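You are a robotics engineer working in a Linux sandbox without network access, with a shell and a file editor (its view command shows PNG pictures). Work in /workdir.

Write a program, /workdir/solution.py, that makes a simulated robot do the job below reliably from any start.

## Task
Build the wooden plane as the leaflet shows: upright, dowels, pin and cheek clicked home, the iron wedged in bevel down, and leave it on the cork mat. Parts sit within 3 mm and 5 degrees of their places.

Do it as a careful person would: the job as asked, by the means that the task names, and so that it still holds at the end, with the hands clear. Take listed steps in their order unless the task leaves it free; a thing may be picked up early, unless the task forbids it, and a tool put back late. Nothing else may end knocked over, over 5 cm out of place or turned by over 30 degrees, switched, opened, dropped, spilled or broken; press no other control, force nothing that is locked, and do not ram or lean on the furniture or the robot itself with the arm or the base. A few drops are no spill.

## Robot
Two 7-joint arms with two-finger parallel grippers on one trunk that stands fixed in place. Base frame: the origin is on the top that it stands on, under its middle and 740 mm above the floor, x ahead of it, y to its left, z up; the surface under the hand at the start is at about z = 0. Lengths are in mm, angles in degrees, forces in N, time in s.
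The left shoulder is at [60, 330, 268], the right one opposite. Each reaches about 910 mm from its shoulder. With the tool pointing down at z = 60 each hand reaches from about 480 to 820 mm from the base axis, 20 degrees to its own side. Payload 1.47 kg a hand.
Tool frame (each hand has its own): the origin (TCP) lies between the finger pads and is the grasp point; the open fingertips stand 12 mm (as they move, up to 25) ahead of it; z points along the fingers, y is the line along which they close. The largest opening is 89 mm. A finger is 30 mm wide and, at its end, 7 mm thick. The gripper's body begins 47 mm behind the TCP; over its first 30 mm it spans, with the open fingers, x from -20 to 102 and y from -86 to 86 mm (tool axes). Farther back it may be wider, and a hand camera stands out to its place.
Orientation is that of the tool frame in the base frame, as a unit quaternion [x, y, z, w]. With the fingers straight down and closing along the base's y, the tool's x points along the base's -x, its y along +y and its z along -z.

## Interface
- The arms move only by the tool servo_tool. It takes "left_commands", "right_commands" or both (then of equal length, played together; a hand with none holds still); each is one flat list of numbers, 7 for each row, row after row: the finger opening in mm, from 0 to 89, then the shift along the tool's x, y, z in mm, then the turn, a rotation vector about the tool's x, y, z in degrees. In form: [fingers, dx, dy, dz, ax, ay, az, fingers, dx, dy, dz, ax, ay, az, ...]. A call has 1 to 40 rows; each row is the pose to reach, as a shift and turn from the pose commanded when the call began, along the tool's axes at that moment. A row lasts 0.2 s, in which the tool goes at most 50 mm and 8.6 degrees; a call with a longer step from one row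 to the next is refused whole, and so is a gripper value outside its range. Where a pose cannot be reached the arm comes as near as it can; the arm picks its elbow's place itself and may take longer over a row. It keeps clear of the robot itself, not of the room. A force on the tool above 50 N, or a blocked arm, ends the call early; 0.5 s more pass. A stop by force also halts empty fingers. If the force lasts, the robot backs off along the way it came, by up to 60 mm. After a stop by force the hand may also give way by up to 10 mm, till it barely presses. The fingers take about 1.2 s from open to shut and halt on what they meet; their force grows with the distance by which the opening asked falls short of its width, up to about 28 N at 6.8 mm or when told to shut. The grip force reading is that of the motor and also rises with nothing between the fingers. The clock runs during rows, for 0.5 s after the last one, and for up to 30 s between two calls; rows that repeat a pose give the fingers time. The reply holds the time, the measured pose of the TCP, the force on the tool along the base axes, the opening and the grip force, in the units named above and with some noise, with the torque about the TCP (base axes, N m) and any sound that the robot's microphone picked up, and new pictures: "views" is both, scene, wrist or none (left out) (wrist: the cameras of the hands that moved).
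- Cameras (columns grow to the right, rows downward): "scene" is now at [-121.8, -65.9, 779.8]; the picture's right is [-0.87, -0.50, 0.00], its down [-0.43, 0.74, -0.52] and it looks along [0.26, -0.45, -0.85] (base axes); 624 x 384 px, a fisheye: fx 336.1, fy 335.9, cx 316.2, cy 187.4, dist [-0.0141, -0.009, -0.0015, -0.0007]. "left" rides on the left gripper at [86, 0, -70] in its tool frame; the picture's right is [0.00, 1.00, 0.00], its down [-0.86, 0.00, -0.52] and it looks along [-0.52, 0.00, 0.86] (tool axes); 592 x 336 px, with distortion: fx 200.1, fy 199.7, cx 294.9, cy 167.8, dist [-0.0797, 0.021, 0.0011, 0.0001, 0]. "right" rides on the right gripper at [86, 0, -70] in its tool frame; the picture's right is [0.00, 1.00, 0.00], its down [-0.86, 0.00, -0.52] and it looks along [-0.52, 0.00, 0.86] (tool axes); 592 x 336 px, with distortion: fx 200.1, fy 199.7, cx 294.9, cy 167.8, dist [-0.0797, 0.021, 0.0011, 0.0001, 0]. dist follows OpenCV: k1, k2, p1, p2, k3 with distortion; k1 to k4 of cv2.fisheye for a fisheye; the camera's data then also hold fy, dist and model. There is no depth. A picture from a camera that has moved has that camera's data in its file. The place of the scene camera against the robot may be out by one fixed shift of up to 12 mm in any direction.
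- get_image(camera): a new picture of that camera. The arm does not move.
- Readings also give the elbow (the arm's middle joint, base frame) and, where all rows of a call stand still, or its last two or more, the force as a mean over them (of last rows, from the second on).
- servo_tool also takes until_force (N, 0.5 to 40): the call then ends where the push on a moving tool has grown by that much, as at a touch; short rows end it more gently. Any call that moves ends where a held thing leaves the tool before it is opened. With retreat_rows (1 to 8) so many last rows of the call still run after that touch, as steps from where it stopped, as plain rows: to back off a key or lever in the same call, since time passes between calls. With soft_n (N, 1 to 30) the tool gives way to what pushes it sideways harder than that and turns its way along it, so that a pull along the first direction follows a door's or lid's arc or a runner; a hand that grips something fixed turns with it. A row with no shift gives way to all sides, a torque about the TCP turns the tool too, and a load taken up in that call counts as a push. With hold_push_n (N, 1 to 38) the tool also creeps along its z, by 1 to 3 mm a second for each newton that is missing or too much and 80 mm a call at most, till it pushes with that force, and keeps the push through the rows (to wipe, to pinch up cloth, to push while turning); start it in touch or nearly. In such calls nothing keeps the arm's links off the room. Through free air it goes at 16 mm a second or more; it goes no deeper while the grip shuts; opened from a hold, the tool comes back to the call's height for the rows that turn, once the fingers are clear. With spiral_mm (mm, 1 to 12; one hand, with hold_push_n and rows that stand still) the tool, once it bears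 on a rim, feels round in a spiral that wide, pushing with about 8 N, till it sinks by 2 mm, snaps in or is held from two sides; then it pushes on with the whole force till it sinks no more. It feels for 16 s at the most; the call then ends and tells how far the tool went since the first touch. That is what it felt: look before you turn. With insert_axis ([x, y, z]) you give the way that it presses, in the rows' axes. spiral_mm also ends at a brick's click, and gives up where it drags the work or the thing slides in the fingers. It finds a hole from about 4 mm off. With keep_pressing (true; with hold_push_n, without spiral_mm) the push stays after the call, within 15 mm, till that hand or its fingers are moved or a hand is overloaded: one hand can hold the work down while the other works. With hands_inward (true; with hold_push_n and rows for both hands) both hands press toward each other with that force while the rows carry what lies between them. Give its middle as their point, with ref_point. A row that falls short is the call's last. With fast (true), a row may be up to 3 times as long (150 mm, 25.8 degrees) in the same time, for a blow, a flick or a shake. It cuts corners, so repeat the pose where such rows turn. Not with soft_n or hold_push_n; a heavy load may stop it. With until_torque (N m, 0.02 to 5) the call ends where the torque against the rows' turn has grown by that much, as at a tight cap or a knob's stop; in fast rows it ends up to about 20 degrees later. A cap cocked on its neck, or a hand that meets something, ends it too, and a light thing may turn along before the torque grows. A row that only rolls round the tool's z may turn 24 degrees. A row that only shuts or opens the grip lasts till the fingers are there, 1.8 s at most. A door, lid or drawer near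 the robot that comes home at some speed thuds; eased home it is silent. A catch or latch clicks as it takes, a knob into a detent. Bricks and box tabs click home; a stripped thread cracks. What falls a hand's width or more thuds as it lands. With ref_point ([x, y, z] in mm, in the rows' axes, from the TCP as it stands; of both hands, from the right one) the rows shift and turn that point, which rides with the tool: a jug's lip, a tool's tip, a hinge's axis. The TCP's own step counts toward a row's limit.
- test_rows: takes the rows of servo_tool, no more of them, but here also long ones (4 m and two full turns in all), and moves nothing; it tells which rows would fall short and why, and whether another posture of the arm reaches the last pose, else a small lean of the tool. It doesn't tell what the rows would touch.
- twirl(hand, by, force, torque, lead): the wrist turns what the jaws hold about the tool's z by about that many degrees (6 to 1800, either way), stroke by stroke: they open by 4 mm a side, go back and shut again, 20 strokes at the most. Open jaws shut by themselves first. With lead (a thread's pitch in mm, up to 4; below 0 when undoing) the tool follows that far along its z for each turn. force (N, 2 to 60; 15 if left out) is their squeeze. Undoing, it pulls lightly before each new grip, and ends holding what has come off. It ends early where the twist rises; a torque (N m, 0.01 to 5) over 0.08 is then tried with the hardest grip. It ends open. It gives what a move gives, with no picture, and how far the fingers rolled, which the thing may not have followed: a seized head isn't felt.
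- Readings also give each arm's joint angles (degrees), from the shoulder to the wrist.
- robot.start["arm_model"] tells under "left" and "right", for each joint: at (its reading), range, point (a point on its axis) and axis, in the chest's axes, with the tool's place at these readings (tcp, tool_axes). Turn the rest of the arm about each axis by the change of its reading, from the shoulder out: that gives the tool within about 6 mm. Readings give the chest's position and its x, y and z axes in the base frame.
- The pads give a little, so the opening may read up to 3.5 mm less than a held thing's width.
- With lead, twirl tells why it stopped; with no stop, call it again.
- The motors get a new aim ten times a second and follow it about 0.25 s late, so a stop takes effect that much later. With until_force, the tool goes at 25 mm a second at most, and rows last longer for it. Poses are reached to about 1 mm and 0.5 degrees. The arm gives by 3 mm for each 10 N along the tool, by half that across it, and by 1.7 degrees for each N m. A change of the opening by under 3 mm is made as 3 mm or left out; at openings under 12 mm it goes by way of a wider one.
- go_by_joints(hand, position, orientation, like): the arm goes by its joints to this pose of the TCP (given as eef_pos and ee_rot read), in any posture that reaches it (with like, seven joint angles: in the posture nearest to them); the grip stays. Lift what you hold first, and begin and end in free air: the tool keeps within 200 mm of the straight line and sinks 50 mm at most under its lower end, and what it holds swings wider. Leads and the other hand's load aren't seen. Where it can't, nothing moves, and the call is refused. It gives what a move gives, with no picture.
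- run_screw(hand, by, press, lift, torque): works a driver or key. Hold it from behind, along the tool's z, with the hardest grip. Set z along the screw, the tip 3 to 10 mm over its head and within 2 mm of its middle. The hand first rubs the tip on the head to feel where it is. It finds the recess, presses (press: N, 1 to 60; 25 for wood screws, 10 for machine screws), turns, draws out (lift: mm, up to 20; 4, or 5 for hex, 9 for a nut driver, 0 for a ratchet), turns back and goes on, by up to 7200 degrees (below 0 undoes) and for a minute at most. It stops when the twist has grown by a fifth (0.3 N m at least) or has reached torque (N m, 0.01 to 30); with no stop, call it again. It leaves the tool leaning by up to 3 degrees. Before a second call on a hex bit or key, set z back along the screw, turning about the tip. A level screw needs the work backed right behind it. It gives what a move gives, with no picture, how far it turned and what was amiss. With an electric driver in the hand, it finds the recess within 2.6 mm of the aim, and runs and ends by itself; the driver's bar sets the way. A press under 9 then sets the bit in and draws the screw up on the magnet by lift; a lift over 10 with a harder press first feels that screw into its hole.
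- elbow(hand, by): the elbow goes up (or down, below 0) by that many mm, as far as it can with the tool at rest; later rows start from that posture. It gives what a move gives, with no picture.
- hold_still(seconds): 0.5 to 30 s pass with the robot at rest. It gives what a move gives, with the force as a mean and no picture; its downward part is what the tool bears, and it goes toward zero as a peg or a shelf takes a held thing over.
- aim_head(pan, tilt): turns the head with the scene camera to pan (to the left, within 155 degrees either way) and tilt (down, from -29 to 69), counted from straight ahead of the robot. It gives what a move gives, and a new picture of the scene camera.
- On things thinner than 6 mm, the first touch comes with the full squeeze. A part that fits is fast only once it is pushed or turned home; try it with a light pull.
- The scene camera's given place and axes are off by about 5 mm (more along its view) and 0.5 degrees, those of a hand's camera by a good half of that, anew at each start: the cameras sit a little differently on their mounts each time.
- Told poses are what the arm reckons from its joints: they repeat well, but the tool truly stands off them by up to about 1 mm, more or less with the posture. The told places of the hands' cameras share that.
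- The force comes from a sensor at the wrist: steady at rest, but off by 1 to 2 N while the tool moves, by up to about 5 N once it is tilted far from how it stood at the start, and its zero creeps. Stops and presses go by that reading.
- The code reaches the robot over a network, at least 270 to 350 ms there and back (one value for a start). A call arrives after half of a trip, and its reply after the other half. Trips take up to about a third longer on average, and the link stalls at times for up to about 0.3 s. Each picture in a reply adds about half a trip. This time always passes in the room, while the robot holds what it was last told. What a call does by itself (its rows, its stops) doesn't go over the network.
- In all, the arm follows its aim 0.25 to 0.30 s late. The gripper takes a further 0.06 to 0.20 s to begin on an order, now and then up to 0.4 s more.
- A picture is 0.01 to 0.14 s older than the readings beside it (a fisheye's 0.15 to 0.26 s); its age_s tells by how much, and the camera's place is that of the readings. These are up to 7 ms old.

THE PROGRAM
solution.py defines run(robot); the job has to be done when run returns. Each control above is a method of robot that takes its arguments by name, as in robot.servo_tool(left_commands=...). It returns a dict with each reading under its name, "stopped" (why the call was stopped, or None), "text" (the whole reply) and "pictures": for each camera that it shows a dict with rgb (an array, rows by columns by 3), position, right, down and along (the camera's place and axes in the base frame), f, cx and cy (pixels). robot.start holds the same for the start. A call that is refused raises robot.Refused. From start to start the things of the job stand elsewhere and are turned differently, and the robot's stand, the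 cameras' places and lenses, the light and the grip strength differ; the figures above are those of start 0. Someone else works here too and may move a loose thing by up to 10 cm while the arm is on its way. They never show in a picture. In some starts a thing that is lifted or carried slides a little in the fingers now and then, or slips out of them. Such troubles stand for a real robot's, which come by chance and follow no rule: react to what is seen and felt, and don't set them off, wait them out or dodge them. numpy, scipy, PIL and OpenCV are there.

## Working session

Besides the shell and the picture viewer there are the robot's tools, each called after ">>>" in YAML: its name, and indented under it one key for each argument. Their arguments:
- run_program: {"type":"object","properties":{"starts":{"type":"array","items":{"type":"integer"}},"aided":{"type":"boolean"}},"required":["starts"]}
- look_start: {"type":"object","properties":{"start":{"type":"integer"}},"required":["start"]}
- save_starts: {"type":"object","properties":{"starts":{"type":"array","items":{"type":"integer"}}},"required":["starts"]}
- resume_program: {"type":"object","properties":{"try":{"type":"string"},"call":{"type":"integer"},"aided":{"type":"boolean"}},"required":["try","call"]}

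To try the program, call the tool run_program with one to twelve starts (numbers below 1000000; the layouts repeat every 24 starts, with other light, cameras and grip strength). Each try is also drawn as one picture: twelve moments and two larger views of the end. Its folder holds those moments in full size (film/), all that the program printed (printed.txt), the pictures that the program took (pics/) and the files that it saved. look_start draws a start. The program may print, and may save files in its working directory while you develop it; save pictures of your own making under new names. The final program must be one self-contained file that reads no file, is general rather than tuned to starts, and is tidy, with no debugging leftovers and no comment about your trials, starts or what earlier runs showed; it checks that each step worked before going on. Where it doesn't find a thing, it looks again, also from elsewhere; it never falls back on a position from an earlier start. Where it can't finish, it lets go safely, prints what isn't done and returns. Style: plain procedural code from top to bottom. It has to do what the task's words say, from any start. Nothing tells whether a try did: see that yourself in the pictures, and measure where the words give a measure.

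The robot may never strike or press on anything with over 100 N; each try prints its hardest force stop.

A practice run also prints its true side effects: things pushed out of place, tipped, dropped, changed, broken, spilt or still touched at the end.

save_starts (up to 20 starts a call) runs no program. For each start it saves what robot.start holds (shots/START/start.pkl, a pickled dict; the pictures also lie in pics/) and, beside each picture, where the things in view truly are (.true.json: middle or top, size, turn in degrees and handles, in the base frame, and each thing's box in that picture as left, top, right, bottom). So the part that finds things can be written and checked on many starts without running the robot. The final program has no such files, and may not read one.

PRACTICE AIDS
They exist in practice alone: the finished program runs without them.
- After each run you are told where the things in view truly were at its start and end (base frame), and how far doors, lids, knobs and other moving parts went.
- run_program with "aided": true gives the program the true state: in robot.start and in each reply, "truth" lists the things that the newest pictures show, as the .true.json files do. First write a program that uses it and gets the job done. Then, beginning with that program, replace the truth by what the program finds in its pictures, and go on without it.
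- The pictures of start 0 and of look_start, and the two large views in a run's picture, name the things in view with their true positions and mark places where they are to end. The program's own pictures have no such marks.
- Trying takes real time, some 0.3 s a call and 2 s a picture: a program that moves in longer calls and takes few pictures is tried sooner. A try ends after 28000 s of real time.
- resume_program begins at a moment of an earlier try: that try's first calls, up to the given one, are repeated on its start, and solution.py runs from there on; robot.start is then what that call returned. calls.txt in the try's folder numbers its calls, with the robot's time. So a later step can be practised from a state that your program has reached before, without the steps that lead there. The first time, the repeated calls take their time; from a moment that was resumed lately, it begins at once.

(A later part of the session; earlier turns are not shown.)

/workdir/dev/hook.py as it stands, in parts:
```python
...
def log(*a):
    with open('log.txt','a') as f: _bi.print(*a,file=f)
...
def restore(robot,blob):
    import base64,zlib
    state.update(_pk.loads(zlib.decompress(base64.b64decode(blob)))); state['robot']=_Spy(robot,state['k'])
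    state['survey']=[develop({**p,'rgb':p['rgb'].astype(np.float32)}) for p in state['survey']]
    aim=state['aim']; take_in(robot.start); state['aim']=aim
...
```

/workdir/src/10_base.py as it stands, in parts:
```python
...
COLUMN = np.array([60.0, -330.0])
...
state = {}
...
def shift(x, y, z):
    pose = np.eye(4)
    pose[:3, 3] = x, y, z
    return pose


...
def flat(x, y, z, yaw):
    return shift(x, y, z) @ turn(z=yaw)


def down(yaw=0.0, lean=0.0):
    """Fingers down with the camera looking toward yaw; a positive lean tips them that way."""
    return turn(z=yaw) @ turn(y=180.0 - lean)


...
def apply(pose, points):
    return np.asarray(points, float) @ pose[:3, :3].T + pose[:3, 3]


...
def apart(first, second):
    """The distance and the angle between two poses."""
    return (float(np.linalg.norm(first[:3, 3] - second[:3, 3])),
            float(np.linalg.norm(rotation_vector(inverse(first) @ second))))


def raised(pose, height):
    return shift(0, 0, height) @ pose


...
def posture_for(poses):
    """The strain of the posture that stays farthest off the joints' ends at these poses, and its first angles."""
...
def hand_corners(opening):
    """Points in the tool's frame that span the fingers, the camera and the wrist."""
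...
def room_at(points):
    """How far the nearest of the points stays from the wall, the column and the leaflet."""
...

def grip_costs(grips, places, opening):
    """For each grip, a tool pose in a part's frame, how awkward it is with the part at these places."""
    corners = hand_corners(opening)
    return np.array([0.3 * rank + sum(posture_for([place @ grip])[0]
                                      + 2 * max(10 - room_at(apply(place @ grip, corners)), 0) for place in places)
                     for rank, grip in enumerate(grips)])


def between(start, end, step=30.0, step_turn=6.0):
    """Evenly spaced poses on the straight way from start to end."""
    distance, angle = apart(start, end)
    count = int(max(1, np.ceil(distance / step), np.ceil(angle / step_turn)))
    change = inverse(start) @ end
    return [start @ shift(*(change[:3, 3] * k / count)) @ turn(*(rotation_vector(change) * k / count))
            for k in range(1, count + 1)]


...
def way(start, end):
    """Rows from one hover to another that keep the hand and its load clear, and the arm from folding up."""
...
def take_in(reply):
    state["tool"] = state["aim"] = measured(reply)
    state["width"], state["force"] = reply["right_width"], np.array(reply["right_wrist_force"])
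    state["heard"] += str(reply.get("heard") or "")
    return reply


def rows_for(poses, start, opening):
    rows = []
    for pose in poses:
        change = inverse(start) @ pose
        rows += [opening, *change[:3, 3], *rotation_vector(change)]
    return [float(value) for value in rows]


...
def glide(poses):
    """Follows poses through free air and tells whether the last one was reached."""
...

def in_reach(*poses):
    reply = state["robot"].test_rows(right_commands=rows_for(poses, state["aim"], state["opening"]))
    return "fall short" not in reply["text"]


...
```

```bash
cd /workdir && cat src/60_steps.py dev/hook.py dev/build.sh dev/off.py dev/pm.py; sed -n 315,360p runs/024_start2/log.txt | cut -c1-260
```

```text
# ---------------------------------------------------------------- handling parts

TRIES = 4


def pinch(x, y, height, yaw, lean, width):
    """The grip whose fingertips stand at x, y of a part's frame, with their lower corners at height."""
    tips = shift(x, y, height + 15 * abs(np.sin(np.radians(lean))))
    return tips @ down(yaw, lean) @ shift(0, 0, -tip_ahead(width))


def edge_grips(places, height):
    """Grips across a wooden part's sole and top, each given as (x, yaw, lean)."""
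    return [pinch(x, 26, height, yaw, lean, 52) for x, yaw, lean in places]


def grasp(pose, grip, width, corners):
    """Comes down on a part and shuts the fingers; gives the grip as it came out, or None if it missed."""
    state["opening"] = width + 16
    move(raised(pose @ grip, 55))
    if not feel(pose @ grip, 8):
        set_fingers(max(width - 12, 0))
        if abs(state["width"] - width) < 2.5:
            x, _, z = (inverse(pose @ grip) @ state["tool"])[:3, 3]
            grip = grip @ shift(x, 0, z)
            state.update(load=apply(inverse(grip), corners), source=state["aim"], held=width)
            look()
            return grip
    release(width + 16, raised(pose @ grip, 100))
    return None


def release(opening, hover):
    """Takes the push off the tool, opens the fingers and draws back to a hover."""
    state["opening"], state["load"] = state["opening"], np.zeros((0, 3))
    follow([state["tool"]], rest=2)
    set_fingers(opening)
    move(shift(*(hover[:3, 3] - state["aim"][:3, 3]) * 0.4) @ state["aim"], 8)
    move(hover)


def holding():
    return abs(state["width"] - state["held"]) < 3


def put_back():
    """Lays the held part down where it was taken."""
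    hover = raised(state["source"], 80)
    if holding():
        move(raised(state["aim"], 30))
        travel(hover)
        feel(raised(state["source"], -2), 5)
    release(state["held"] + 16, hover if holding() else raised(state["aim"], 30))


def feed(seat, back, mouth, offsets):
    """Feeds the held part toward its seat, from back, till it is past the mouth; gives the seat that took it."""
    for offset in offsets:
        place = shift(*offset) @ seat
        move(shift(*back * (mouth + 4)) @ place, 4)
        feel(shift(*back * (mouth - 4.5)) @ place, 5, 1)
        depth = mouth - (state["tool"][:3, 3] - place[:3, 3]) @ back
        log("   feed", np.array(offset), "depth %.1f" % depth)
        if not holding():
            break
        if depth > 2.5:
            return place
    return None


UP = np.array([0.0, 0.0, 1.0])
PECKS = [(x, y, 0.0) for x, y in [(0, 0), *ring(1.7, 6), *ring(3.4, 11)]]


# ---------------------------------------------------------------- the leaflet's steps

def bring(name, grips, width, target):
    """Carries a thing low over the mat to the target, where the arm can work on it."""
    for _ in range(TRIES):
        state["opening"] = 89
        pose, grip = locate(name, grips, target, 70 if name == "upright" else 100)
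        distance, angle = apart(pose, target)
        if distance < 5 and angle < 3:
            return
        grip = grasp(pose, grip, width, np.zeros((0, 3)))
        if grip is not None:
            move(raised(pose @ grip, 8), 4)
            move(raised(target @ grip, 6), 10)
            feel(raised(target @ grip, -2), 5, 1)
            release(width + 16, raised(target @ grip, 80))
            state["at"][name] = target
    raise Failure(f"the {name} could not be set in its place on the mat")


def lay_cherry():
    """Lays the cherry cheek where the arm can work on all of it."""
    site = state["at"]["mat"] @ flat(68, 0, MAT_TOP, -90)
    places = [(side * 50, yaw, lean) for lean in (-15, -25, -35, -45) for side, yaw in ((1, 0), (-1, 180))]
    bring("cherry", edge_grips(places, 1.5), 52, site)
    state["at"]["body"] = state["at"].pop("cherry")
    state["built"] = [wood_solid("cherry")]


def fit_rod(name, hole, slot, lean):
    """Takes a dowel or the pin from its slot in the block and clicks it into a hole of the cherry cheek."""
    width = 10 if name == "pin" else 8
    corners = prism(ring(width / 2, 16), 0, 55)
    in_block, in_cheek = shift(slot, 0, 8), shift(*HOLES[hole], 3)
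    hold = shift(0, 0, 55) @ down(0, lean)
    for _ in range(TRIES):
        state["opening"] = 89
        body, _ = locate("body", [in_cheek @ hold], height=75)
        block, grip = locate("block", [in_block @ turn(z=yaw) @ hold for yaw in (0, 180)], height=75)
        source = block @ grip @ inverse(hold)
        grip = grasp(source, hold, width, corners)
        if grip is None:
            continue
        move(raised(source @ grip, 72), 10)
        seat = body @ in_cheek @ grip
        travel(raised(seat, 75), seat)
        look(); watch()
        seat = feed(seat, UP, 6, PECKS) if holding() else None
        if seat is None:
            put_back()
            continue
        state["heard"] = ""
        for force in (24, 32):
            if "snap" not in state["heard"]:
                feel(raised(seat, -force * 0.42), force - max(state["force"][2], 0), 1)
        release(width + 16, raised(seat, 75))
        if "snap" not in state["heard"]:
            break
        state["built"].append((name, apply(in_cheek, corners)))
        return
    raise Failure(f"the {name} did not click home")


def fit_wood(name, places):
    """Slides a block or the walnut cheek down over the rods; the cheek is pressed till it clicks."""
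    part = WOOD[name]
    grips = edge_grips(places, 1.5 if name == "walnut" else 20)
    mouth = 58 - part["seat"]
    for _ in range(TRIES):
        state["opening"] = 89
        _, grip = locate(name, grips, raised(state["at"]["body"], part["seat"]))
        body, _ = locate("body", [raised(grip, part["seat"])])
        source, grip = locate(name, grips, raised(body, part["seat"]))
        grip = grasp(source, grip, 52, wood_solid(name)[1])
        if grip is None:
            continue
        move(raised(source @ grip, 80), 15)
        seat = raised(body, part["seat"]) @ grip
        travel(raised(seat, mouth + 18), seat)
        look(); watch()
        seat = feed(seat, UP, mouth, PECKS) if holding() else None
        if seat is None:
            put_back()
            continue
        state["heard"] = ""
        if name == "walnut":
            feel(raised(seat, -12), 30, 1)
        else:
            feel(raised(seat, -4), 8)
        home = "snap" in state["heard"] if name == "walnut" else state["tool"][2, 3] - seat[2, 3] < 2
        log("   seat %.1f" % (state["tool"][2, 3] - seat[2, 3]))
        release(68, raised(seat, 100))
        if not home:
            break
        state["built"].append(wood_solid(name, part["seat"]))
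        state["blocks on"] = True
        return
    raise Failure(f"the {name} did not go home on the dowels")


def stand_up():
    """Rolls the body over the edge of its sole with the shut fingertips, and sets it square on the mat."""
    def pushing(angle, gap=0.0):
        _, y, z = apply(turn(x=angle), [0, 52 + gap, 49])
        return pinch(3, y + 8, z - 8, 180, -25, 0)

    for _ in range(TRIES):
        state["opening"] = 89
        body, _ = locate("body", [raised(pushing(0, -34), 5)], height=80)
        set_fingers(0)
        move(raised(body @ pushing(0, 5), 35))
        if not feel(body @ pushing(0, 5), 6):
            follow([body @ pushing(angle) for angle in np.linspace(0, 52, 18)], until_force=10)
        state["opening"] = 0
        move(raised(state["aim"], 60))
        set_fingers(89)
        upright = spot(look(), "upright", body @ shift(0, -35, 0))
        if upright is not None:
            break
    else:
        raise Failure("the body did not roll onto its sole")
    state["at"]["upright"] = upright
    grips = [shift(x, 0, 42) @ down(yaw, lean) for lean in (-35, -45) for x, yaw in ((-20, 180), (15, 0))]
    bring("upright", grips, 58, state["at"]["mat"] @ flat(92, 0, MAT_TOP, -90))


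def fit_blade(name):
    """Slides the iron down the bed to the sole, or drives the wedge in between the iron and the pin."""
    if name == "iron":
        in_body, mouth = BED @ shift(-66, 0, 0), 63.5
        grips = [pinch(-45, 0, -3.5, 180, -15, 38), pinch(-53, 0, -3, 0, 0, 38), pinch(-53, 0, -5, 0, -15, 38)]
    else:
        in_body, mouth = BED @ shift(-54.5, 0, 4), 57.5
        grips = [pinch(-30, 0, 1, yaw, lean, 38) for yaw, lean in ((180, -15), (0, 0), (0, -15), (0, 10))]
    for _ in range(TRIES):
        state["opening"] = 89
        body, _ = locate("upright", [shift(-20, 0, 42) @ down(180, -35)], height=90)
        source, grip = locate(name, grips, body @ in_body, 80)
        grip = grasp(source, grip, 38, BLADES[name])
        if grip is None:
            continue
        move(raised(source @ grip, 10), 4)
        move(raised(source @ grip, 105), 15)
        bed = body @ in_body
        back, across = -bed[:3, 0], bed[:3, 1]
        seat = bed @ shift(0, 0, 1.8) @ grip
        travel(raised(shift(*back * (mouth + 8)) @ seat, 45), seat)
        move(shift(*back * (mouth + 8)) @ seat, 10)
        look(); watch()
        place = feed(seat, back, mouth - 3, [across * side for side in (0, 1.2, -1.2, 2.4, -2.4)]) if holding() else None
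        if place is None:
            put_back()
            continue
        bed = shift(*(place[:3, 3] - seat[:3, 3])) @ bed
        feel(bed @ shift(-10, 0, 1.2) @ grip, 8, 2)
        if name == "iron":
            feel(bed @ shift(6, 0, -0.5) @ grip, 5, 1)
        else:
            feel(bed @ shift(14, 0, -2.5) @ grip, 24, 1)
        log("   depth", (inverse(bed) @ state["tool"] @ inverse(grip))[:3, 3])
        release(54, raised(state["tool"] @ shift(0, 0, -30), 40))
        look(); watch()
        state["clear height"] = 102.0
        return
    raise Failure(f"the {name} did not go into the throat")


def begin(robot):
    """Notes the start and brings both hands up and clear of the leaflet."""
    state.update({"robot": robot, "model": robot.start["arm_model"]["right"], "opening": 89.0, "heard": "",
                  "chest": np.array(robot.start["chest position"], float), "mount": np.zeros(6), "at": {},
                  "tints": dict(TINTS), "load": np.zeros((0, 3)), "clear height": 72.0, "blocks on": False})
    take_in(robot.start)
    left = measured(robot.start, "left")
    over = shift(left[0, 3] - 40, left[1, 3], 380) @ down()
    poses = between(left, over, 40) + between(over, shift(330, 220, 420) @ down(), 40)
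    take_in(robot.servo_tool(left_commands=rows_for(poses, left, 89.0)))
    x, y, z = state["tool"][:3, 3]
    move(shift(min(x, 370), y, max(z, 360 if x > 300 else 300)) @ down())


def look_around():
    find_surroundings()
    calibrate()
    survey((80, 45, -45, -85))


STEPS = [
    ("look around", look_around),
    ("lay out the cherry cheek", lay_cherry),
    ("click in the first dowel", lambda: fit_rod("dowel", 3, 68, -15)),
    ("click in the second dowel", lambda: fit_rod("dowel", 2, 34, -15)),
    ("click in the third dowel", lambda: fit_rod("dowel", 1, -34, 15)),
    ("click in the fourth dowel", lambda: fit_rod("dowel", 0, -68, 15)),
    ("click in the pin", lambda: fit_rod("pin", 4, 0, 15)),
    ("fit the heel block", lambda: fit_wood("heel", [(-50, yaw, lean) for yaw in (0, 180) for lean in (10, -10, 25, -25)])),
    ("fit the toe block", lambda: fit_wood("toe", [(62, yaw, lean) for yaw in (0, 180) for lean in (10, -10, 25, -25)])),
    ("click on the walnut cheek", lambda: fit_wood("walnut", [(-10, 180, -15), (-30, 180, -15), (-30, 180, -5), (0, 180, 0), (15, 180, 15), (30, 180, 10), (10, 180, 25)])),
    ("stand the body upright", stand_up),
    ("put in the iron", lambda: fit_blade("iron")),
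    ("drive in the wedge", lambda: fit_blade("wedge")),
]


# ---- development only
import pickle as _pk, os as _os, builtins as _bi
np.set_printoptions(precision=2,suppress=True,linewidth=200)
def log(*a):
    with open('log.txt','a') as f: _bi.print(*a,file=f)
_look=look
def look():
    import sys
    p=_look()
    state['n']=state.get('n',0)+1
    q={k:v for k,v in p.items() if k not in('tint','clear')}; q['blue']=state['blue']; q['rgb']=p['rgb'].astype(np.uint8); q['mount']=state['mount'].copy(); q['truth']=state.get('truth')
    f=sys._getframe(1); q['tag']=f.f_code.co_name+'<'+f.f_back.f_code.co_name
    q['known']={k:v for k,v in state.get('at',{}).items()}; q['load']=state['load']; q['step']=state.get('step'); q['built']=list(state.get('built',[])); q['tints']=dict(state['tints'])
    _pk.dump(q,open('p%03d.pkl'%state['n'],'wb'))
    p['n']=state['n']
    log('   look',state['n'],q['tag'])
    return p
class _Spy:
    def __init__(s,r,k=0): s._r=r; s.start=r.start; s.Refused=r.Refused; s.k=k
    def __getattr__(s,name):
        fn=getattr(s._r,name)
        def call(**kw):
            import sys
            f=sys._getframe(1); names=[]
            while f and len(names)<5 and f.f_code.co_name!='run':
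                if f.f_code.co_name not in('follow','glide','<genexpr>','<listcomp>'): names.append(f.f_code.co_name)
                f=f.f_back
            s.k+=1
            try: r=fn(**kw)
            except Exception as e:
                log(s.k,name,'REFUSED',e); raise
            if r.get('truth'): state['truth']=r['truth']
            if 'right_eef_pos' in r:
                extra={k:v for k,v in r.items() if not k.startswith(('left','right','chest','head','stopped')) and k not in('text','time','stopped','truth','pictures')}
                st=(r['stopped'] or '').replace('(right hand)','')
                st='TOUCH' if 'as much as was asked' in st else st[:200]
                log(s.k,'<'.join(names[:3]),{k:round(float(v)) if isinstance(v,float) else v for k,v in kw.items() if k not in('right_commands','left_commands','position','orientation','like','hand')} or '','t%.0f'%r['time'],r['right_eef_pos'],'F',r['right_wrist_force'],'w',r['right_width'],'q',' '.join('%d'%v for v in r['right_joint angles']),st,extra or '')
            elif name=='test_rows' and 'fall short' in r['text']: log(s.k,'test',r['text'][:300].replace('\n',' '))
            return r
        return call
_begin=begin
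def begin(robot):
    _begin(_Spy(robot))
def dump(tag):
    d={k:v for k,v in state.items() if k not in('robot','reply','truth')}; d['k']=state['robot'].k
    d['survey']=[{**p,'rgb':p['rgb'].astype(np.uint8),'tint':None,'clear':None} for p in d.get('survey',[])]
    _pk.dump(d,open('state_%s.pkl'%tag,'wb')); log('== dump',tag,'after call',state['robot'].k)
def restore(robot,blob):
    import base64,zlib
    state.update(_pk.loads(zlib.decompress(base64.b64decode(blob)))); state['robot']=_Spy(robot,state['k'])
    state['survey']=[develop({**p,'rgb':p['rgb'].astype(np.float32)}) for p in state['survey']]
    aim=state['aim']; take_in(robot.start); state['aim']=aim
_NAMES={'cherry':'cherry plane cheek','body':'cherry plane cheek','upright':'cherry plane cheek','heel':'heel block','toe':'toe block','walnut':'walnut plane cheek','block':'dowel block','iron':'thick plane iron','wedge':'plane wedge'}
def truth_of(name,pose):
    for t in state.get('truth') or []:
        if t['name']==_NAMES[name]:
            m=np.array([0,24.5,0]) if name=='upright' else middle_of(shape_of(name)[1])
            return 'ERR %s %.1f'%((apply(pose,m)-t['centre'])[:2],wrap(yaw_of(pose)-t['yaw']))
    return ''
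def watch():
    out=[]
    for t in state.get('truth') or []:
        if 'centre' in t and t['name'] in list(_NAMES.values())+['plane dowel','brass cross pin'] and np.linalg.norm(np.array(t['centre'])-state['tool'][:3,3])<75:
            out.append('%s %s rel %s yaw %d tilt %d z %s'%(t['name'],t['centre'],np.array(t['centre'])-state['tool'][:3,3],t['yaw'],t['tilt'],t['foot_top_z']))
    log('   WATCH',' | '.join(out))
def run(robot):
    import traceback
    first=0
    if 'BLOB' in globals(): restore(robot,BLOB); first=state['step']+1
    else: begin(robot)
    try:
        for k in range(first,min(len(STEPS),globals().get('LAST',99)+1)):
            state['step']=k; log('==== STEP',k,STEPS[k][0])
            STEPS[k][1](); dump('%02d'%k)
        log('==== DONE'); travel(polar(0,210,200,0,-10)); look()
    except Exception:
        log('==== FAILED',traceback.format_exc()); look()
#!/bin/bash
# build.sh [state.pkl] [extra.py]
cd /workdir
cat src/[0-8]*.py dev/hook.py > solution.py
if [ -n "$1" ] && [ "$1" != "-" ]; then python -c "import zlib,base64;print('BLOB='+repr(base64.b64encode(zlib.compress(open('$1','rb').read())).decode()))" >> solution.py; fi
if [ -n "$2" ]; then cat $2 >> solution.py; fi
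python -c "import ast;ast.parse(open('/workdir/solution.py').read())"
import glob,pickle,sys,numpy as np,cv2
for f in sorted(glob.glob('/workdir/src/[0-8]*.py')): exec(compile(open(f).read(),f,'exec'))
np.set_printoptions(precision=2,suppress=True,linewidth=170)
state['model']=pickle.load(open('/workdir/shots/0/start.pkl','rb'))['arm_model']['right']; state['chest']=np.array([0,0,268.]); state['mount']=np.zeros(6)
def loadp(run,n,mount=True):
    p=pickle.load(open(f'{run}/p{n:03d}.pkl','rb')); p['rgb']=p['rgb'].astype(np.float32)
    if mount:
        state['mount']=p['mount'][:6]
        if p.get('blue') is not None: state['blue']=p['blue']
    return develop(p)
def truth(start):
    import json
    T={}
    for c in ('scene','right','left'):
        for t in json.load(open(f'/workdir/shots/{start%24}/pics/000_{c}.true.json'))['things']: T[t['name']]=t
    return T
def bgr(p,gain=1.3,s=1):
    im=np.clip(p['rgb'][...,::-1]*gain,0,255).astype(np.uint8).copy()
    return cv2.resize(im,None,fx=s,fy=s,interpolation=cv2.INTER_CUBIC) if s!=1 else im
def dots(im,uv,s=1,c=(0,255,0),r=1):
    for u,v in np.reshape(uv,(-1,2)):
        if abs(u)<2000 and abs(v)<2000: cv2.circle(im,(int(round(((u+.5)*s-.5)*16)),int(round(((v+.5)*s-.5)*16))),int(r*16),c,-1,cv2.LINE_AA,4)
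def tile(ims,cols,f='/tmp/m.png'):
    h=max(i.shape[0] for i in ims);w=max(i.shape[1] for i in ims)
    M=np.zeros((-(-len(ims)//cols)*h,cols*w,3),np.uint8)
    for k,i in enumerate(ims): M[(k//cols)*h:(k//cols)*h+i.shape[0],(k%cols)*w:(k%cols)*w+i.shape[1]]=i
    cv2.imwrite(f,M)
def hand_points(width):
    h=width/2
    pts=[(x,s*y,z) for s in(-1,1) for x,y,z in ((18,h+8,22),(-18,h+8,22),(20,h+42,-47),(-20,h+42,-47),(20,h+42,-77),(-20,h+42,-77),(102,25,-47),(105,25,-100),(38,55,-50),(-38,55,-50),(38,55,-130),(-38,55,-130))]
    pts+=[(46*np.cos(a),46*np.sin(a),z) for a in np.radians(np.arange(0,360,30)) for z in(-150,-220,-295)]
    return np.array(pts)
def leaf_clear(t,P):
    L=inverse(flat(t['centre'][0],t['centre'][1],0,t['yaw'])); q=apply(L,P)
    face=(np.abs(q[:,1])-96.5+0.364*q[:,2])*0.94; end=np.abs(q[:,0])-210
    return np.min(np.where((face>0)&(end>0),np.hypot(face,end),np.maximum(face,end)))
def tp(t,c=(0,0)): return flat(t['centre'][0],t['centre'][1],0,t['yaw'])@shift(-c[0],-c[1],0)
def log(*a): print(*a)
state.update(at={},tints=dict(TINTS),load=np.zeros((0,3)),opening=89,**{'clear height':72,'blocks on':False})
# pm.py run scale cols n...
exec(open('/workdir/dev/off.py').read())
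run=sys.argv[1]; s=float(sys.argv[2]); cols=int(sys.argv[3]); ims=[]
for n in sys.argv[4:]:
    p=loadp(run,int(n)); im=bgr(p,s=s); cv2.putText(im,n+' '+str(p.get('tag')),(4,14),0,0.45,(0,255,255),1); ims.append(im)
tile(ims,cols)
237 feel<fit_wood<<lambda> {'until_force': 30} t515 [263.1, -315.5, 78.2] F [-6.5, -4.2, 24.6] w 52.1 q 4 -39 18 177 -4 46 111  {'heard': 'snap'}
   seat -2.8
238 release<fit_wood<<lambda>  t516 [263.2, -315.8, 78.5] F [0.2, 0.9, 0.4] w 52.1 q 3 -40 18 177 -4 46 111  
239 set_fingers<release<fit_wood  t518 [262.7, -316.4, 78.4] F [-0.1, -0.3, 0.0] w 68.3 q 3 -39 18 176 -4 46 111  
240 move<release<fit_wood  t521 [262.7, -316.4, 119.1] F [-0.2, -0.4, -0.2] w 68.3 q 5 -48 16 173 -3 58 108  
241 move<release<fit_wood  t522 [261.1, -316.7, 181.0] F [-0.1, -0.3, -0.2] w 68.3 q 5 -55 13 166 -3 72 104  
== dump 09 after call 241
==== STEP 10 stand the body upright
   costs [0.]
242 travel<hover_over<locate  t524 [260.0, -326.2, 158.2] F [-0.3, -0.3, 0.1] w 88.8 q 4 -51 22 168 -7 68 110  
   look 54 locate<stand_up
   spot body [ 236.43 -332.15    4.  ] -90.59 share 0.81
   found body [ 236.43 -332.15    4.  ] -90.59 ERR [-0.57 -0.42] -0.6
245 set_fingers<stand_up  t529 [260.0, -326.2, 158.2] F [-0.3, -0.4, 0.1] w 0.0 q 4 -51 22 168 -7 68 110  
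246 move<stand_up  t531 [301.4, -326.6, 108.0] F [-0.2, -0.5, 0.1] w 0.0 q -3 -31 25 166 -13 51 117  
247 feel<stand_up {'until_force': 6} t534 [302.1, -326.8, 73.0] F [-0.3, -0.5, 0.1] w 0.0 q -7 -24 29 168 -18 43 123  
248 stand_up {'until_force': 10} t539 [238.3, -325.9, 94.8] F [0.0, -0.4, 0.1] w 0.0 q 8 -47 25 177 -5 58 118  
249 move<stand_up  t541 [237.9, -325.8, 154.9] F [-0.3, -0.3, -0.1] w 0.0 q 9 -56 21 171 -6 72 112  
250 set_fingers<stand_up  t544 [238.0, -325.8, 154.7] F [-0.3, -0.4, -0.2] w 88.8 q 9 -56 21 171 -6 72 112  
   look 55 stand_up<run
   spot upright [ 198.26 -331.02    4.  ] -91.78 share 0.69
   costs [5.02 6.21 7.09 7.11]
252 travel<hover_over<locate  t548 [198.7, -312.2, 115.9] F [-0.1, -0.4, 0.1] w 88.8 q 16 -50 36 174 0 73 127  
253 test right hand would fall short: row 1 (row 1: the arm would meet the robot's body; short by 50.0 mm and 0.0 degrees; no clear posture reaches the last pose from here; it does with the tool turned by [-10.0, 9.0, -6.0] degrees about the base axes)
254 take_posture<travel<hover_over  t550 [198.8, -310.9, 115.9] F [-0.2, -0.4, 0.0] w 88.8 q 48 -43 -1 173 -23 78 149  
255 move<take_posture<travel  t551 [198.8, -310.9, 116.0] F [-0.2, -0.3, 0.0] w 88.8 q 47 -42 -1 173 -23 78 149  
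256 test right hand would fall short: row 1 (row 1: the arm would meet the robot's body; short by 50.0 mm and 0.0 degrees; no clear posture reaches the last pose from here; it does with the tool turned by [-10.0, 9.0, -6.0] degrees about the base axes)
257 travel<hover_over<locate  t554 [204.6, -312.3, 131.2] F [-0.2, -0.4, -0.2] w 88.8 q 86 -70 -40 171 -46 104 165  
258 go_by_joints REFUSED it found no way there; nothing moved
259 move<take_posture<travel  t556 [204.6, -312.3, 131.1] F [-0.1, -0.4, -0.1] w 88.8 q 86 -70 -40 171 -46 104 165  
==== FAILED Traceback (most recent call last):
  File "solution.py", line 1154, in run
    STEPS[k][1](); dump('%02d'%k)
    ~~~~~~~~~~~^^
  File "solution.py", line 1000, in stand_up
    bring("upright", grips, 58, state["at"]["mat"] @ flat(92, 0, MAT_TOP, -90))
    ~~~~~^^^^^^^^^^^^^^^^^^^^^^^^^^^^^^^^^^^^^^^^^^^^^^^^^^^^^^^^^^^^^^^^^^^^^^
  File "solution.py", line 883, in bring
    pose, grip = locate(name, grips, target, 70 if name == "upright" else 100)
                 ~~~~~~^^^^^^^^^^^^^^^^^^^^^^^^^^^^^^^^^^^^^^^^^^^^^^^^^^^^^^^
  File "solution.py", line 747, in locate
    grip = hover_over(guess, grips, target, height)
  File "solution.py", line 736, in hover_over
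    if room_at(apply(hover, hand_corners(state["opening"]))) > 3 and travel(hover, pose @ grips[rank]):
                                                                     ~~~~~~^^^^^^^^^^^^^^^^^^^^^^^^^^^
  File "solution.py", line 343, in travel
```

```bash
cd /workdir && cat > /tmp/x.py <<'EOF'
def run(robot):
    restore(robot,BLOB); state['aim']=state['tool']
    for X in (188,193,198,203):
        up=flat(X,-331,4,-90)
        for op in (89,74):
            state['opening']=op
            out=[]
            for x,yaw in ((-20,180),(-35,180),(-50,180),(15,0),(35,0),(50,0)):
                for lean in (-25,-35,-45,-55):
                    g=up@shift(x,0,42)@down(yaw,lean)
                    t=robot.test_rows(right_commands=rows_for([raised(g,70),g],state['aim'],op))['text']
                    out.append('ok' if 'fall short' not in t else 'NO' if 'no clear posture' in t else 'ot')
                out.append('|')
            log(X,op,' '.join(out))
    log(t)
EOF
dev/build.sh runs/024_start2/state_09.pkl /tmp/x.py
```

```text
(no output)
```

>>> resume_program:
  try: "024_start2"
  call: 252
  aided: true

```text
start 2: the program ran to its end; ended at 616 s after 192 calls; force stops 0; side effects: none; picture: runs/025_start2/film.png
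truly, at the start (base frame, mm): cork mat top [165.0, -330.0, 4.0], turned -90.0 degrees; cherry plane cheek middle [210.0, -329.0, 9.0], turned -94.0 degrees; heel block middle [191.0, -115.0, 20.0], turned -82.0 degrees; toe block middle [53.0, -147.0, 20.0], turned -92.0 degrees; thick plane iron middle [255.0, -586.0, 18.0], turned -90.0 degrees; plane wedge middle [185.0, -586.0, 21.0], turned -90.0 degrees; plane dowel middle [288.0, -26.0, 36.0], turned -97.0 degrees; plane dowel middle [284.0, -59.0, 36.0], turned -97.0 degrees; plane dowel middle [275.0, -127.0, 36.0], turned -97.0 degrees; plane dowel middle [270.0, -160.0, 36.0], turned -97.0 degrees; brass cross pin middle [279.0, -93.0, 36.0], turned -97.0 degrees; walnut plane cheek middle [73.0, -600.0, 5.0], turned -80.0 degrees; ribbed rest middle [220.0, -586.0, 8.0], turned -90.0 degrees; dowel block middle [279.0, -93.0, 12.0], turned -97.0 degrees; wooden plane leaflet middle [508.0, -321.0, 133.0], turned -94.0 degrees; raised panel middle [225.0, 108.0, 9.0], turned -90.0 degrees
truly, at the end (base frame, mm): cherry plane cheek middle [224.0, -331.0, 30.0], turned -92.0 degrees; heel block middle [200.0, -293.0, 30.0], turned -92.0 degrees; toe block middle [197.0, -392.0, 30.0], turned -92.0 degrees; thick plane iron middle [255.0, -586.0, 18.0], turned -90.0 degrees; plane wedge middle [185.0, -586.0, 21.0], turned -90.0 degrees; brass cross pin middle [197.0, -337.0, 39.0], turned -92.0 degrees; walnut plane cheek middle [174.0, -330.0, 30.0], turned -92.0 degrees; dowel block middle [278.0, -93.0, 12.0], turned -97.0 degrees; ribbed rest middle [220.0, -586.0, 8.0], turned -90.0 degrees; wooden plane leaflet middle [508.0, -321.0, 133.0], turned -94.0 degrees; panelled door leaflet middle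 [479.0, 420.0, 133.0], turned -90.0 degrees; raised panel middle [225.0, 200.0, 9.0], turned -90.0 degrees; turned door knob middle [65.0, 86.0, 32.0], turned -90.0 degrees; raised panel middle [225.0, 108.0, 9.0], turned -90.0 degrees
```

```bash
cd /workdir && grep -v ' test ' runs/025_start2/log.txt | cut -c1-300
```

```text
188 89 NO NO NO NO | NO NO NO NO | ok ok ok ok | NO NO NO NO | NO NO NO NO | ot ot ot ot |
188 74 NO NO NO NO | NO NO NO NO | ok ok ok ok | NO NO NO NO | NO NO NO NO | ot ot ot ot |
193 89 NO NO NO NO | NO NO NO NO | ok ok ok ok | NO NO NO NO | NO NO NO NO | ot ot ot ot |
193 74 NO NO NO NO | NO NO NO NO | ok ok ok ok | NO NO NO NO | NO NO NO NO | ot ot ot ot |
198 89 NO NO NO NO | ok ok ok ok | ok ok ok ok | NO NO NO NO | NO ot ot ot | ot ot ot ot |
198 74 NO NO NO NO | ok ok ok ok | ok ok ok ok | NO NO NO NO | NO ot ot ot | ot ot ot ot |
203 89 NO NO ok ok | ok ok ok ok | ok ok ok ok | NO NO NO ot | ot ot ot ot | ot ot ot ot |
203 74 NO NO ok ok | ok ok ok ok | ok ok ok ok | NO NO NO ot | ot ot ot ot | ot ot ot ot |
right hand would fall short: row 1 (row 1: the arm would meet the robot's body; short by 11.0 mm and 29.0 degrees; another posture of the arm reaches the last pose)
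```

```bash
cd /workdir && python - <<'EOF'
import re
p='src/10_base.py'; s=open(p).read()
old=s[s.index('def grip_costs'):s.index('def between')]
new='''def awkwardness(pose, opening):
    """How near a tool pose brings the arm to its joints' ends, to its own column and to the room."""
    off_column = np.linalg.norm(apply(pose, hand_corners(89))[:, :2] - COLUMN, axis=1).min()
    return (posture_for([pose])[0] + 2 * max(10 - room_at(apply(pose, hand_corners(opening))), 0)
            + 2 * max(72 - off_column, 0))


def grip_costs(grips, places, opening):
    """For each grip, a tool pose in a part's frame, how awkward it is with the part at these places."""
    return np.array([0.3 * rank + sum(awkwardness(place @ grip, opening) for place in places)
                     for rank, grip in enumerate(grips)])


'''
s=s.replace(old,new)
old=s[s.index('def in_reach'):]
new='''def reach_of(*poses):
    """Whether the arm reaches the poses "now", only "in another posture", or "not at all"."""
    text = state["robot"].test_rows(right_commands=rows_for(poses, state["aim"], state["opening"]))["text"]
    return "now" if "fall short" not in text else "not at all" if "no clear posture" in text else "in another posture"


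def take_posture(pose, *later):
    """Goes by the joints to a pose, in a posture that suits the later poses too; tells whether it got there."""
    like = posture_for([pose, *later])[1]
    if like is not None:
        try:
            take_in(state["robot"].go_by_joints(
                hand="right", position=[float(v) for v in pose[:3, 3]],
                orientation=[float(v) for v in Rotation.from_matrix(pose[:3, :3]).as_quat()],
                like=[float(v) for v in like]))
        except state["robot"].Refused:
            pass
    return apart(pose, state["tool"])[0] < 60 and glide(between(state["aim"], pose))


def travel(pose, *later):
    """Goes from one hover to another; tells whether it got there with the later poses in reach."""
    if glide(way(state["aim"], pose)):
        reach = reach_of(*later) if later else "now"
        if reach != "in another posture":
            return reach == "now"
    return take_posture(pose, *later) and (not later or reach_of(*later) == "now")
'''
s=s.replace(old,new)
open(p,'w').write(s)
p='src/60_steps.py'; s=open(p).read()
s=s.replace("grips = [shift(x, 0, 42) @ down(yaw, lean) for lean in (-35, -45) for x, yaw in ((-20, 180), (15, 0))]","grips = [shift(x, 0, 42) @ down(180, -35) for x in (-20, -35, -50, -65)]")
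open(p,'w').write(s)
EOF
dev/build.sh runs/024_start2/state_09.pkl
```

```text
(no output)
```

>>> resume_program:
  try: "024_start2"
  call: 241
  aided: true

```text
start 2: the program ran to its end; ended at 739 s after 98 calls; force stops 0; side effects: none; picture: runs/026_start2/film.png
truly, at the start (base frame, mm): cork mat top [165.0, -330.0, 4.0], turned -90.0 degrees; cherry plane cheek middle [210.0, -329.0, 9.0], turned -94.0 degrees; heel block middle [191.0, -115.0, 20.0], turned -82.0 degrees; toe block middle [53.0, -147.0, 20.0], turned -92.0 degrees; thick plane iron middle [255.0, -586.0, 18.0], turned -90.0 degrees; plane wedge middle [185.0, -586.0, 21.0], turned -90.0 degrees; plane dowel middle [288.0, -26.0, 36.0], turned -97.0 degrees; plane dowel middle [284.0, -59.0, 36.0], turned -97.0 degrees; plane dowel middle [275.0, -127.0, 36.0], turned -97.0 degrees; plane dowel middle [270.0, -160.0, 36.0], turned -97.0 degrees; brass cross pin middle [279.0, -93.0, 36.0], turned -97.0 degrees; walnut plane cheek middle [73.0, -600.0, 5.0], turned -80.0 degrees; ribbed rest middle [220.0, -586.0, 8.0], turned -90.0 degrees; dowel block middle [279.0, -93.0, 12.0], turned -97.0 degrees; wooden plane leaflet middle [508.0, -321.0, 133.0], turned -94.0 degrees; raised panel middle [225.0, 108.0, 9.0], turned -90.0 degrees
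truly, at the end (base frame, mm): cork mat top [165.0, -330.0, 4.0], turned -90.0 degrees; cherry plane cheek middle [290.0, -339.0, 30.0], turned -90.0 degrees; heel block middle [266.0, -301.0, 30.0], turned -91.0 degrees; toe block middle [265.0, -400.0, 30.0], turned -90.0 degrees; thick plane iron middle [266.0, -318.0, 47.0], turned -90.0 degrees; plane wedge middle [266.0, -326.0, 50.0], turned -90.0 degrees; brass cross pin middle [264.0, -345.0, 39.0], turned -90.0 degrees; walnut plane cheek middle [241.0, -338.0, 30.0], turned -90.0 degrees; wooden plane leaflet middle [508.0, -321.0, 133.0], turned -94.0 degrees; dowel block middle [278.0, -93.0, 12.0], turned -97.0 degrees; ribbed rest middle [220.0, -586.0, 8.0], turned -90.0 degrees; panelled door leaflet middle [479.0, 420.0, 133.0], turned -90.0 degrees; raised panel middle [225.0, 200.0, 9.0], turned -90.0 degrees; raised panel middle [225.0, 108.0, 9.0], turned -90.0 degrees
```

```bash
cd /workdir && cut -c1-230 runs/026_start2/log.txt
```

```text
==== STEP 10 stand the body upright
   costs [0.]
242 travel<hover_over<locate  t525 [260.6, -326.2, 158.1] F [-0.3, -0.2, 0.1] w 88.8 q 4 -51 22 168 -7 68 110  
   look 54 locate<stand_up
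   spot body [ 236.26 -332.57    4.  ] -90.52 share 0.79
   found body [ 236.26 -332.57    4.  ] -90.52 ERR [-0.74 -0.8 ] -0.5
245 set_fingers<stand_up  t529 [260.5, -326.2, 158.0] F [-0.2, -0.4, 0.2] w 0.0 q 4 -51 22 168 -7 68 110  
246 move<stand_up  t531 [301.6, -327.1, 107.9] F [-0.4, -0.5, 0.0] w 0.0 q -4 -32 26 166 -13 51 117  
247 feel<stand_up {'until_force': 6} t534 [302.1, -327.0, 78.3] F [-0.2, -0.1, 1.1] w 0.0 q -8 -25 29 168 -16 44 121 TOUCH 
248 move<stand_up  t536 [301.4, -327.2, 138.5] F [-0.4, -0.4, 0.0] w 0.0 q -3 -37 25 164 -11 58 113  
249 set_fingers<stand_up  t539 [301.5, -327.1, 138.4] F [-0.2, -0.4, 0.0] w 88.8 q -3 -37 25 164 -11 58 113  
   look 55 stand_up<run
   spot upright [ 255.94 -327.61    4.  ] 89.86 share 0.18
   costs [0.]
251 travel<hover_over<locate  t542 [262.7, -325.8, 157.2] F [-0.1, -0.3, 0.1] w 88.8 q 2 -50 23 168 -6 68 110  
   look 56 locate<stand_up
   spot body [ 236.46 -332.88    4.  ] -90.52 share 0.82
   found body [ 236.46 -332.88    4.  ] -90.52 ERR [-0.54 -1.12] -0.5
254 set_fingers<stand_up  t546 [262.8, -325.8, 157.1] F [0.0, -0.4, 0.2] w 0.0 q 2 -50 23 168 -6 68 110  
255 move<stand_up  t548 [301.5, -327.8, 108.1] F [-0.2, -0.5, 0.1] w 0.0 q -5 -32 27 166 -12 51 116  
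256 feel<stand_up {'until_force': 6} t551 [302.0, -327.5, 77.9] F [-0.2, -0.4, 0.0] w 0.0 q -9 -25 30 168 -15 43 121 TOUCH 
257 move<stand_up  t553 [302.3, -326.5, 137.8] F [-0.1, -0.4, -0.1] w 0.0 q -4 -37 26 164 -10 57 112  
258 set_fingers<stand_up  t556 [302.3, -326.5, 137.6] F [-0.2, -0.4, 0.0] w 88.8 q -4 -37 26 164 -10 57 112  
   look 57 stand_up<run
   spot upright [ 255.26 -325.01    4.  ] 88.44 share 0.16
   costs [0.]
260 travel<hover_over<locate  t559 [263.0, -326.4, 157.4] F [0.1, -0.3, 0.1] w 88.8 q 2 -50 24 168 -6 67 110  
   look 58 locate<stand_up
   spot body [ 236.42 -332.46    4.  ] -90.45 share 0.83
   found body [ 236.42 -332.46    4.  ] -90.45 ERR [-0.58 -0.67] -0.5
263 set_fingers<stand_up  t563 [263.1, -326.5, 157.3] F [-0.1, -0.4, 0.0] w 0.0 q 2 -50 24 168 -6 67 110  
264 move<stand_up  t565 [301.9, -326.4, 107.6] F [-0.2, -0.4, 0.3] w 0.0 q -6 -32 29 166 -11 51 116  
265 feel<stand_up {'until_force': 6} t569 [302.0, -326.9, 72.8] F [-0.1, -0.6, 0.0] w 0.0 q -11 -25 32 168 -15 42 121  
266 stand_up {'until_force': 10} t573 [239.1, -326.3, 95.5] F [-0.2, -0.3, 0.0] w 0.0 q 6 -48 27 177 -3 58 116  
267 move<stand_up  t575 [238.6, -325.9, 155.3] F [-0.2, -0.6, -0.1] w 0.0 q 6 -57 23 171 -4 72 110  
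268 set_fingers<stand_up  t578 [238.7, -325.8, 155.2] F [-0.3, -0.5, 0.0] w 88.8 q 6 -57 23 171 -4 72 110  
   look 59 stand_up<run
   spot upright [ 198.94 -331.94    4.  ] -90.11 share 0.72
   costs [27.92  9.39  3.24  4.06]
270 travel<hover_over<locate  t582 [199.7, -281.7, 115.8] F [-0.2, -0.4, 0.1] w 88.8 q 15 -46 42 170 3 72 129  
   look 60 locate<bring
   spot upright [ 199.09 -330.93    4.  ] -90.19 share 0.57
   found upright [ 199.09 -330.93    4.  ] -90.19 ERR [-0.41  0.99] -0.2
273 move<grasp<bring  t585 [200.0, -281.5, 100.6] F [-0.3, -0.5, 0.3] w 73.9 q 14 -42 44 171 3 68 131  
274 feel<grasp<bring {'until_force': 8} t590 [199.8, -281.8, 46.1] F [-0.4, -0.4, 0.0] w 73.9 q 12 -24 43 173 -6 53 145  
275 set_fingers<grasp<bring  t597 [199.8, -281.7, 46.2] F [-0.7, -0.3, 0.6] w 58.0 q 12 -24 43 173 -6 53 145  
   look 61 grasp<bring
277 move<bring<stand_up  t599 [199.7, -282.7, 53.3] F [-0.1, -0.4, -3.3] w 58.0 q 14 -27 42 173 -4 55 142  
278 move<bring<stand_up  t601 [263.8, -283.9, 51.5] F [-0.4, -0.5, -3.3] w 58.0 q -3 -15 43 165 -22 50 145  
279 feel<bring<stand_up {'until_force': 5} t604 [263.8, -283.7, 46.1] F [-0.4, -0.4, 0.2] w 58.0 q -4 -13 44 165 -24 49 147 TOUCH 
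280 release<bring<stand_up  t605 [265.0, -284.5, 46.4] F [-2.7, 0.1, 2.0] w 58.0 q -4 -12 44 165 -24 49 147  
281 set_fingers<release<bring  t607 [264.9, -284.4, 46.3] F [-0.3, -0.4, 0.0] w 74.5 q -4 -12 44 165 -24 49 148  
282 move<release<bring  t609 [263.9, -284.2, 78.2] F [-0.3, -0.3, -0.1] w 74.5 q 1 -22 41 165 -16 55 139  
283 move<release<bring  t611 [263.8, -282.3, 126.3] F [-0.2, -0.3, 0.0] w 74.5 q 5 -32 36 162 -11 65 131  
   costs [0.92 1.23 2.13 3.51]
284 travel<hover_over<locate  t613 [263.4, -312.5, 116.0] F [-0.4, -0.3, 0.0] w 88.8 q 4 -34 33 167 -13 62 128  
   look 62 locate<bring
   spot upright [ 264.69 -335.35    4.  ] -90.41 share 0.57
   found upright [ 264.69 -335.35    4.  ] -90.41 ERR [-0.81 -0.52] -0.4
== dump 10 after call 286
==== STEP 11 put in the iron
   costs [0.]
287 travel<hover_over<locate  t616 [265.6, -315.6, 136.8] F [-0.4, -0.5, 0.0] w 88.8 q 4 -38 31 165 -13 66 125  
   look 63 locate<fit_blade
   spot upright [ 264.81 -333.81    4.  ] -90.38 share 0.56
   found upright [ 264.81 -333.81    4.  ] -90.38 ERR [-0.69  1.03] -0.4
   costs [1.2  1.14 3.99]
290 travel<hover_over<locate  t625 [255.5, -533.3, 118.5] F [-0.1, -0.3, -0.1] w 88.8 q 14 -54 -61 159 -51 66 -93  
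   look 64 locate<fit_blade
   spot iron [ 254.12 -586.26   16.  ] 89.60 share 1.00
   found iron [ 254.12 -587.85   16.  ] -90.42 ERR [-0.88 -1.85] -0.4
293 move<grasp<fit_blade  t627 [254.3, -535.3, 93.4] F [-0.2, -0.3, 0.1] w 54.0 q 15 -51 -66 160 -56 61 -94  
294 feel<grasp<fit_blade {'until_force': 8} t632 [254.5, -535.7, 38.5] F [-0.1, -0.5, 0.1] w 54.0 q 23 -44 -82 161 -66 49 -89  
295 set_fingers<grasp<fit_blade  t634 [254.5, -535.6, 38.5] F [0.0, -0.5, 0.3] w 38.1 q 23 -44 -82 161 -66 49 -89  
   look 65 grasp<fit_blade
297 move<fit_blade<<lambda>  t637 [254.4, -536.4, 50.2] F [-0.2, -0.4, -1.5] w 38.1 q 21 -45 -78 161 -63 51 -91  
298 move<fit_blade<<lambda>  t639 [254.6, -535.7, 145.9] F [-0.1, -0.5, -1.5] w 38.1 q 13 -56 -56 156 -47 71 -96  
299 move<fit_blade<<lambda>  t640 [254.4, -535.8, 143.1] F [-0.2, -0.5, -1.4] w 38.1 q 13 -56 -57 156 -47 70 -96  
300 travel<fit_blade<<lambda>  t644 [266.3, -236.7, 200.5] F [0.1, -0.6, -1.6] w 38.1 q 31 -73 -52 170 -5 64 -79  
302 move<fit_blade<<lambda>  t647 [265.7, -236.6, 155.3] F [0.1, -0.5, -1.4] w 38.1 q 30 -67 -60 175 -9 57 -86  
   look 66 fit_blade<<lambda>
   WATCH thick plane iron [266.0, -257.0, 105.0] rel [  0.3 -20.4 -50.3] yaw -90 tilt 46 z [59.0, 150.0]
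304 move<feed<fit_blade  t649 [265.8, -242.0, 150.1] F [0.1, -0.5, -1.5] w 38.1 q 30 -67 -62 174 -11 58 -86  
305 feel<feed<fit_blade {'until_force': 5} t652 [266.0, -247.7, 144.7] F [0.1, -0.6, -0.7] w 38.1 q 29 -66 -63 174 -12 58 -88  
   feed [ 0. -0.  0.] depth 4.2
306 feel<fit_blade<<lambda> {'until_force': 8} t658 [266.1, -280.2, 111.6] F [0.1, -1.5, -0.1] w 38.1 q 28 -60 -73 172 -17 56 -96  
307 feel<fit_blade<<lambda> {'until_force': 5} t662 [265.9, -288.6, 102.6] F [-0.2, -1.8, 0.4] w 38.1 q 29 -58 -75 172 -18 55 -98 TOUCH 
   depth [2.56 0.54 1.43]
308 release<fit_blade<<lambda>  t663 [266.4, -288.2, 103.1] F [-0.7, -0.2, -1.3] w 38.1 q 29 -58 -75 172 -18 55 -98  
309 set_fingers<release<fit_blade  t665 [266.4, -288.3, 103.0] F [-0.1, -0.3, 0.0] w 54.3 q 29 -58 -75 172 -18 55 -98  
310 move<release<fit_blade  t667 [266.7, -296.9, 127.5] F [0.1, -0.3, -0.2] w 54.3 q 26 -62 -70 169 -15 61 -96  
311 move<release<fit_blade  t669 [266.4, -309.4, 164.7] F [0.1, -0.4, -0.1] w 54.3 q 24 -66 -64 166 -12 69 -94  
   look 67 fit_blade<<lambda>
   WATCH 
== dump 11 after call 312
==== STEP 12 drive in the wedge
   costs [0.]
313 travel<hover_over<locate  t678 [265.6, -314.0, 135.7] F [-0.2, -0.5, 0.1] w 88.5 q -13 -49 51 166 5 64 108  
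   look 68 locate<fit_blade
   spot upright [ 264.79 -335.64    4.  ] -90.40 share 0.53
   found upright [ 264.79 -335.64    4.  ] -90.40 ERR [-0.71 -0.81] -0.4
   costs [4.23 1.21 8.19 4.41]
316 travel<hover_over<locate  t688 [183.9, -555.9, 120.5] F [0.0, -0.4, 0.2] w 88.5 q -12 -51 -51 163 -43 62 -114  
   look 69 locate<fit_blade
   spot wedge [ 184.48 -586.52   16.  ] -90.34 share 0.98
   found wedge [ 184.48 -586.52   16.  ] -90.34 ERR [-0.52 -0.52] -0.3
319 move<grasp<fit_blade  t690 [184.4, -556.1, 95.7] F [-0.3, -0.5, 0.4] w 54.3 q -11 -47 -56 165 -47 56 -115  
320 feel<grasp<fit_blade {'until_force': 8} t695 [184.7, -556.3, 40.6] F [-0.2, -0.5, 0.4] w 54.3 q -5 -33 -69 167 -54 39 -113  
321 set_fingers<grasp<fit_blade  t697 [184.8, -556.4, 40.6] F [-0.1, -0.5, 0.5] w 38.1 q -5 -33 -69 167 -54 39 -113  
   look 70 grasp<fit_blade
323 move<fit_blade<<lambda>  t700 [184.5, -555.9, 51.0] F [-0.2, -0.3, -0.2] w 38.1 q -7 -37 -66 167 -53 43 -114  
324 move<fit_blade<<lambda>  t702 [185.0, -555.8, 145.4] F [-0.3, -0.3, -0.1] w 38.1 q -12 -54 -47 161 -40 67 -117  
325 travel<fit_blade<<lambda>  t706 [266.0, -271.0, 176.5] F [-0.1, -0.6, -0.1] w 38.1 q 16 -57 -46 169 7 66 -102  
327 move<fit_blade<<lambda>  t708 [265.9, -271.0, 132.3] F [0.1, -0.4, 0.1] w 38.1 q 19 -51 -53 173 5 58 -108  
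   look 71 fit_blade<<lambda>
   WATCH plane wedge [266.0, -278.0, 98.0] rel [  0.1  -7.  -34.3] yaw -91 tilt 50 z [57.0, 138.0]
329 move<feed<fit_blade  t710 [265.8, -276.2, 127.2] F [0.1, -0.3, 0.1] w 38.1 q 19 -49 -54 172 4 57 -110  
330 feel<feed<fit_blade {'until_force': 5} t713 [265.7, -281.5, 121.0] F [0.0, -0.4, 0.0] w 38.1 q 19 -48 -56 172 4 56 -111  
   feed [ 0. -0.  0.] depth 4.0
331 feel<fit_blade<<lambda> {'until_force': 8} t719 [265.9, -309.3, 91.9] F [-0.3, 0.8, -0.4] w 38.1 q 23 -40 -66 170 3 53 -120  
332 feel<fit_blade<<lambda> {'until_force': 24} t724 [265.7, -318.5, 83.8] F [-0.6, -2.2, 3.7] w 38.1 q 25 -38 -70 169 3 52 -123 TOUCH 
   depth [1.74 0.75 1.33]
333 release<fit_blade<<lambda>  t725 [265.7, -318.5, 83.9] F [0.3, -0.5, 0.3] w 38.1 q 25 -38 -70 168 3 53 -123  
334 set_fingers<release<fit_blade  t727 [265.7, -318.5, 83.8] F [0.1, -0.3, 0.3] w 54.0 q 25 -38 -70 168 3 53 -123  
335 move<release<fit_blade  t729 [266.0, -327.9, 107.8] F [0.1, -0.3, 0.1] w 54.0 q 20 -41 -65 167 1 59 -120  
336 move<release<fit_blade  t731 [265.7, -340.3, 144.9] F [0.2, -0.3, 0.2] w 54.0 q 15 -46 -59 163 1 67 -116  
   look 72 fit_blade<<lambda>
   WATCH 
== dump 12 after call 337
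==== DONE
338 travel  t738 [270.8, -330.1, 199.6] F [0.0, -0.1, 0.4] w 54.0 q -10 -70 8 170 10 70 -8  
   look 73 run<<module>
```

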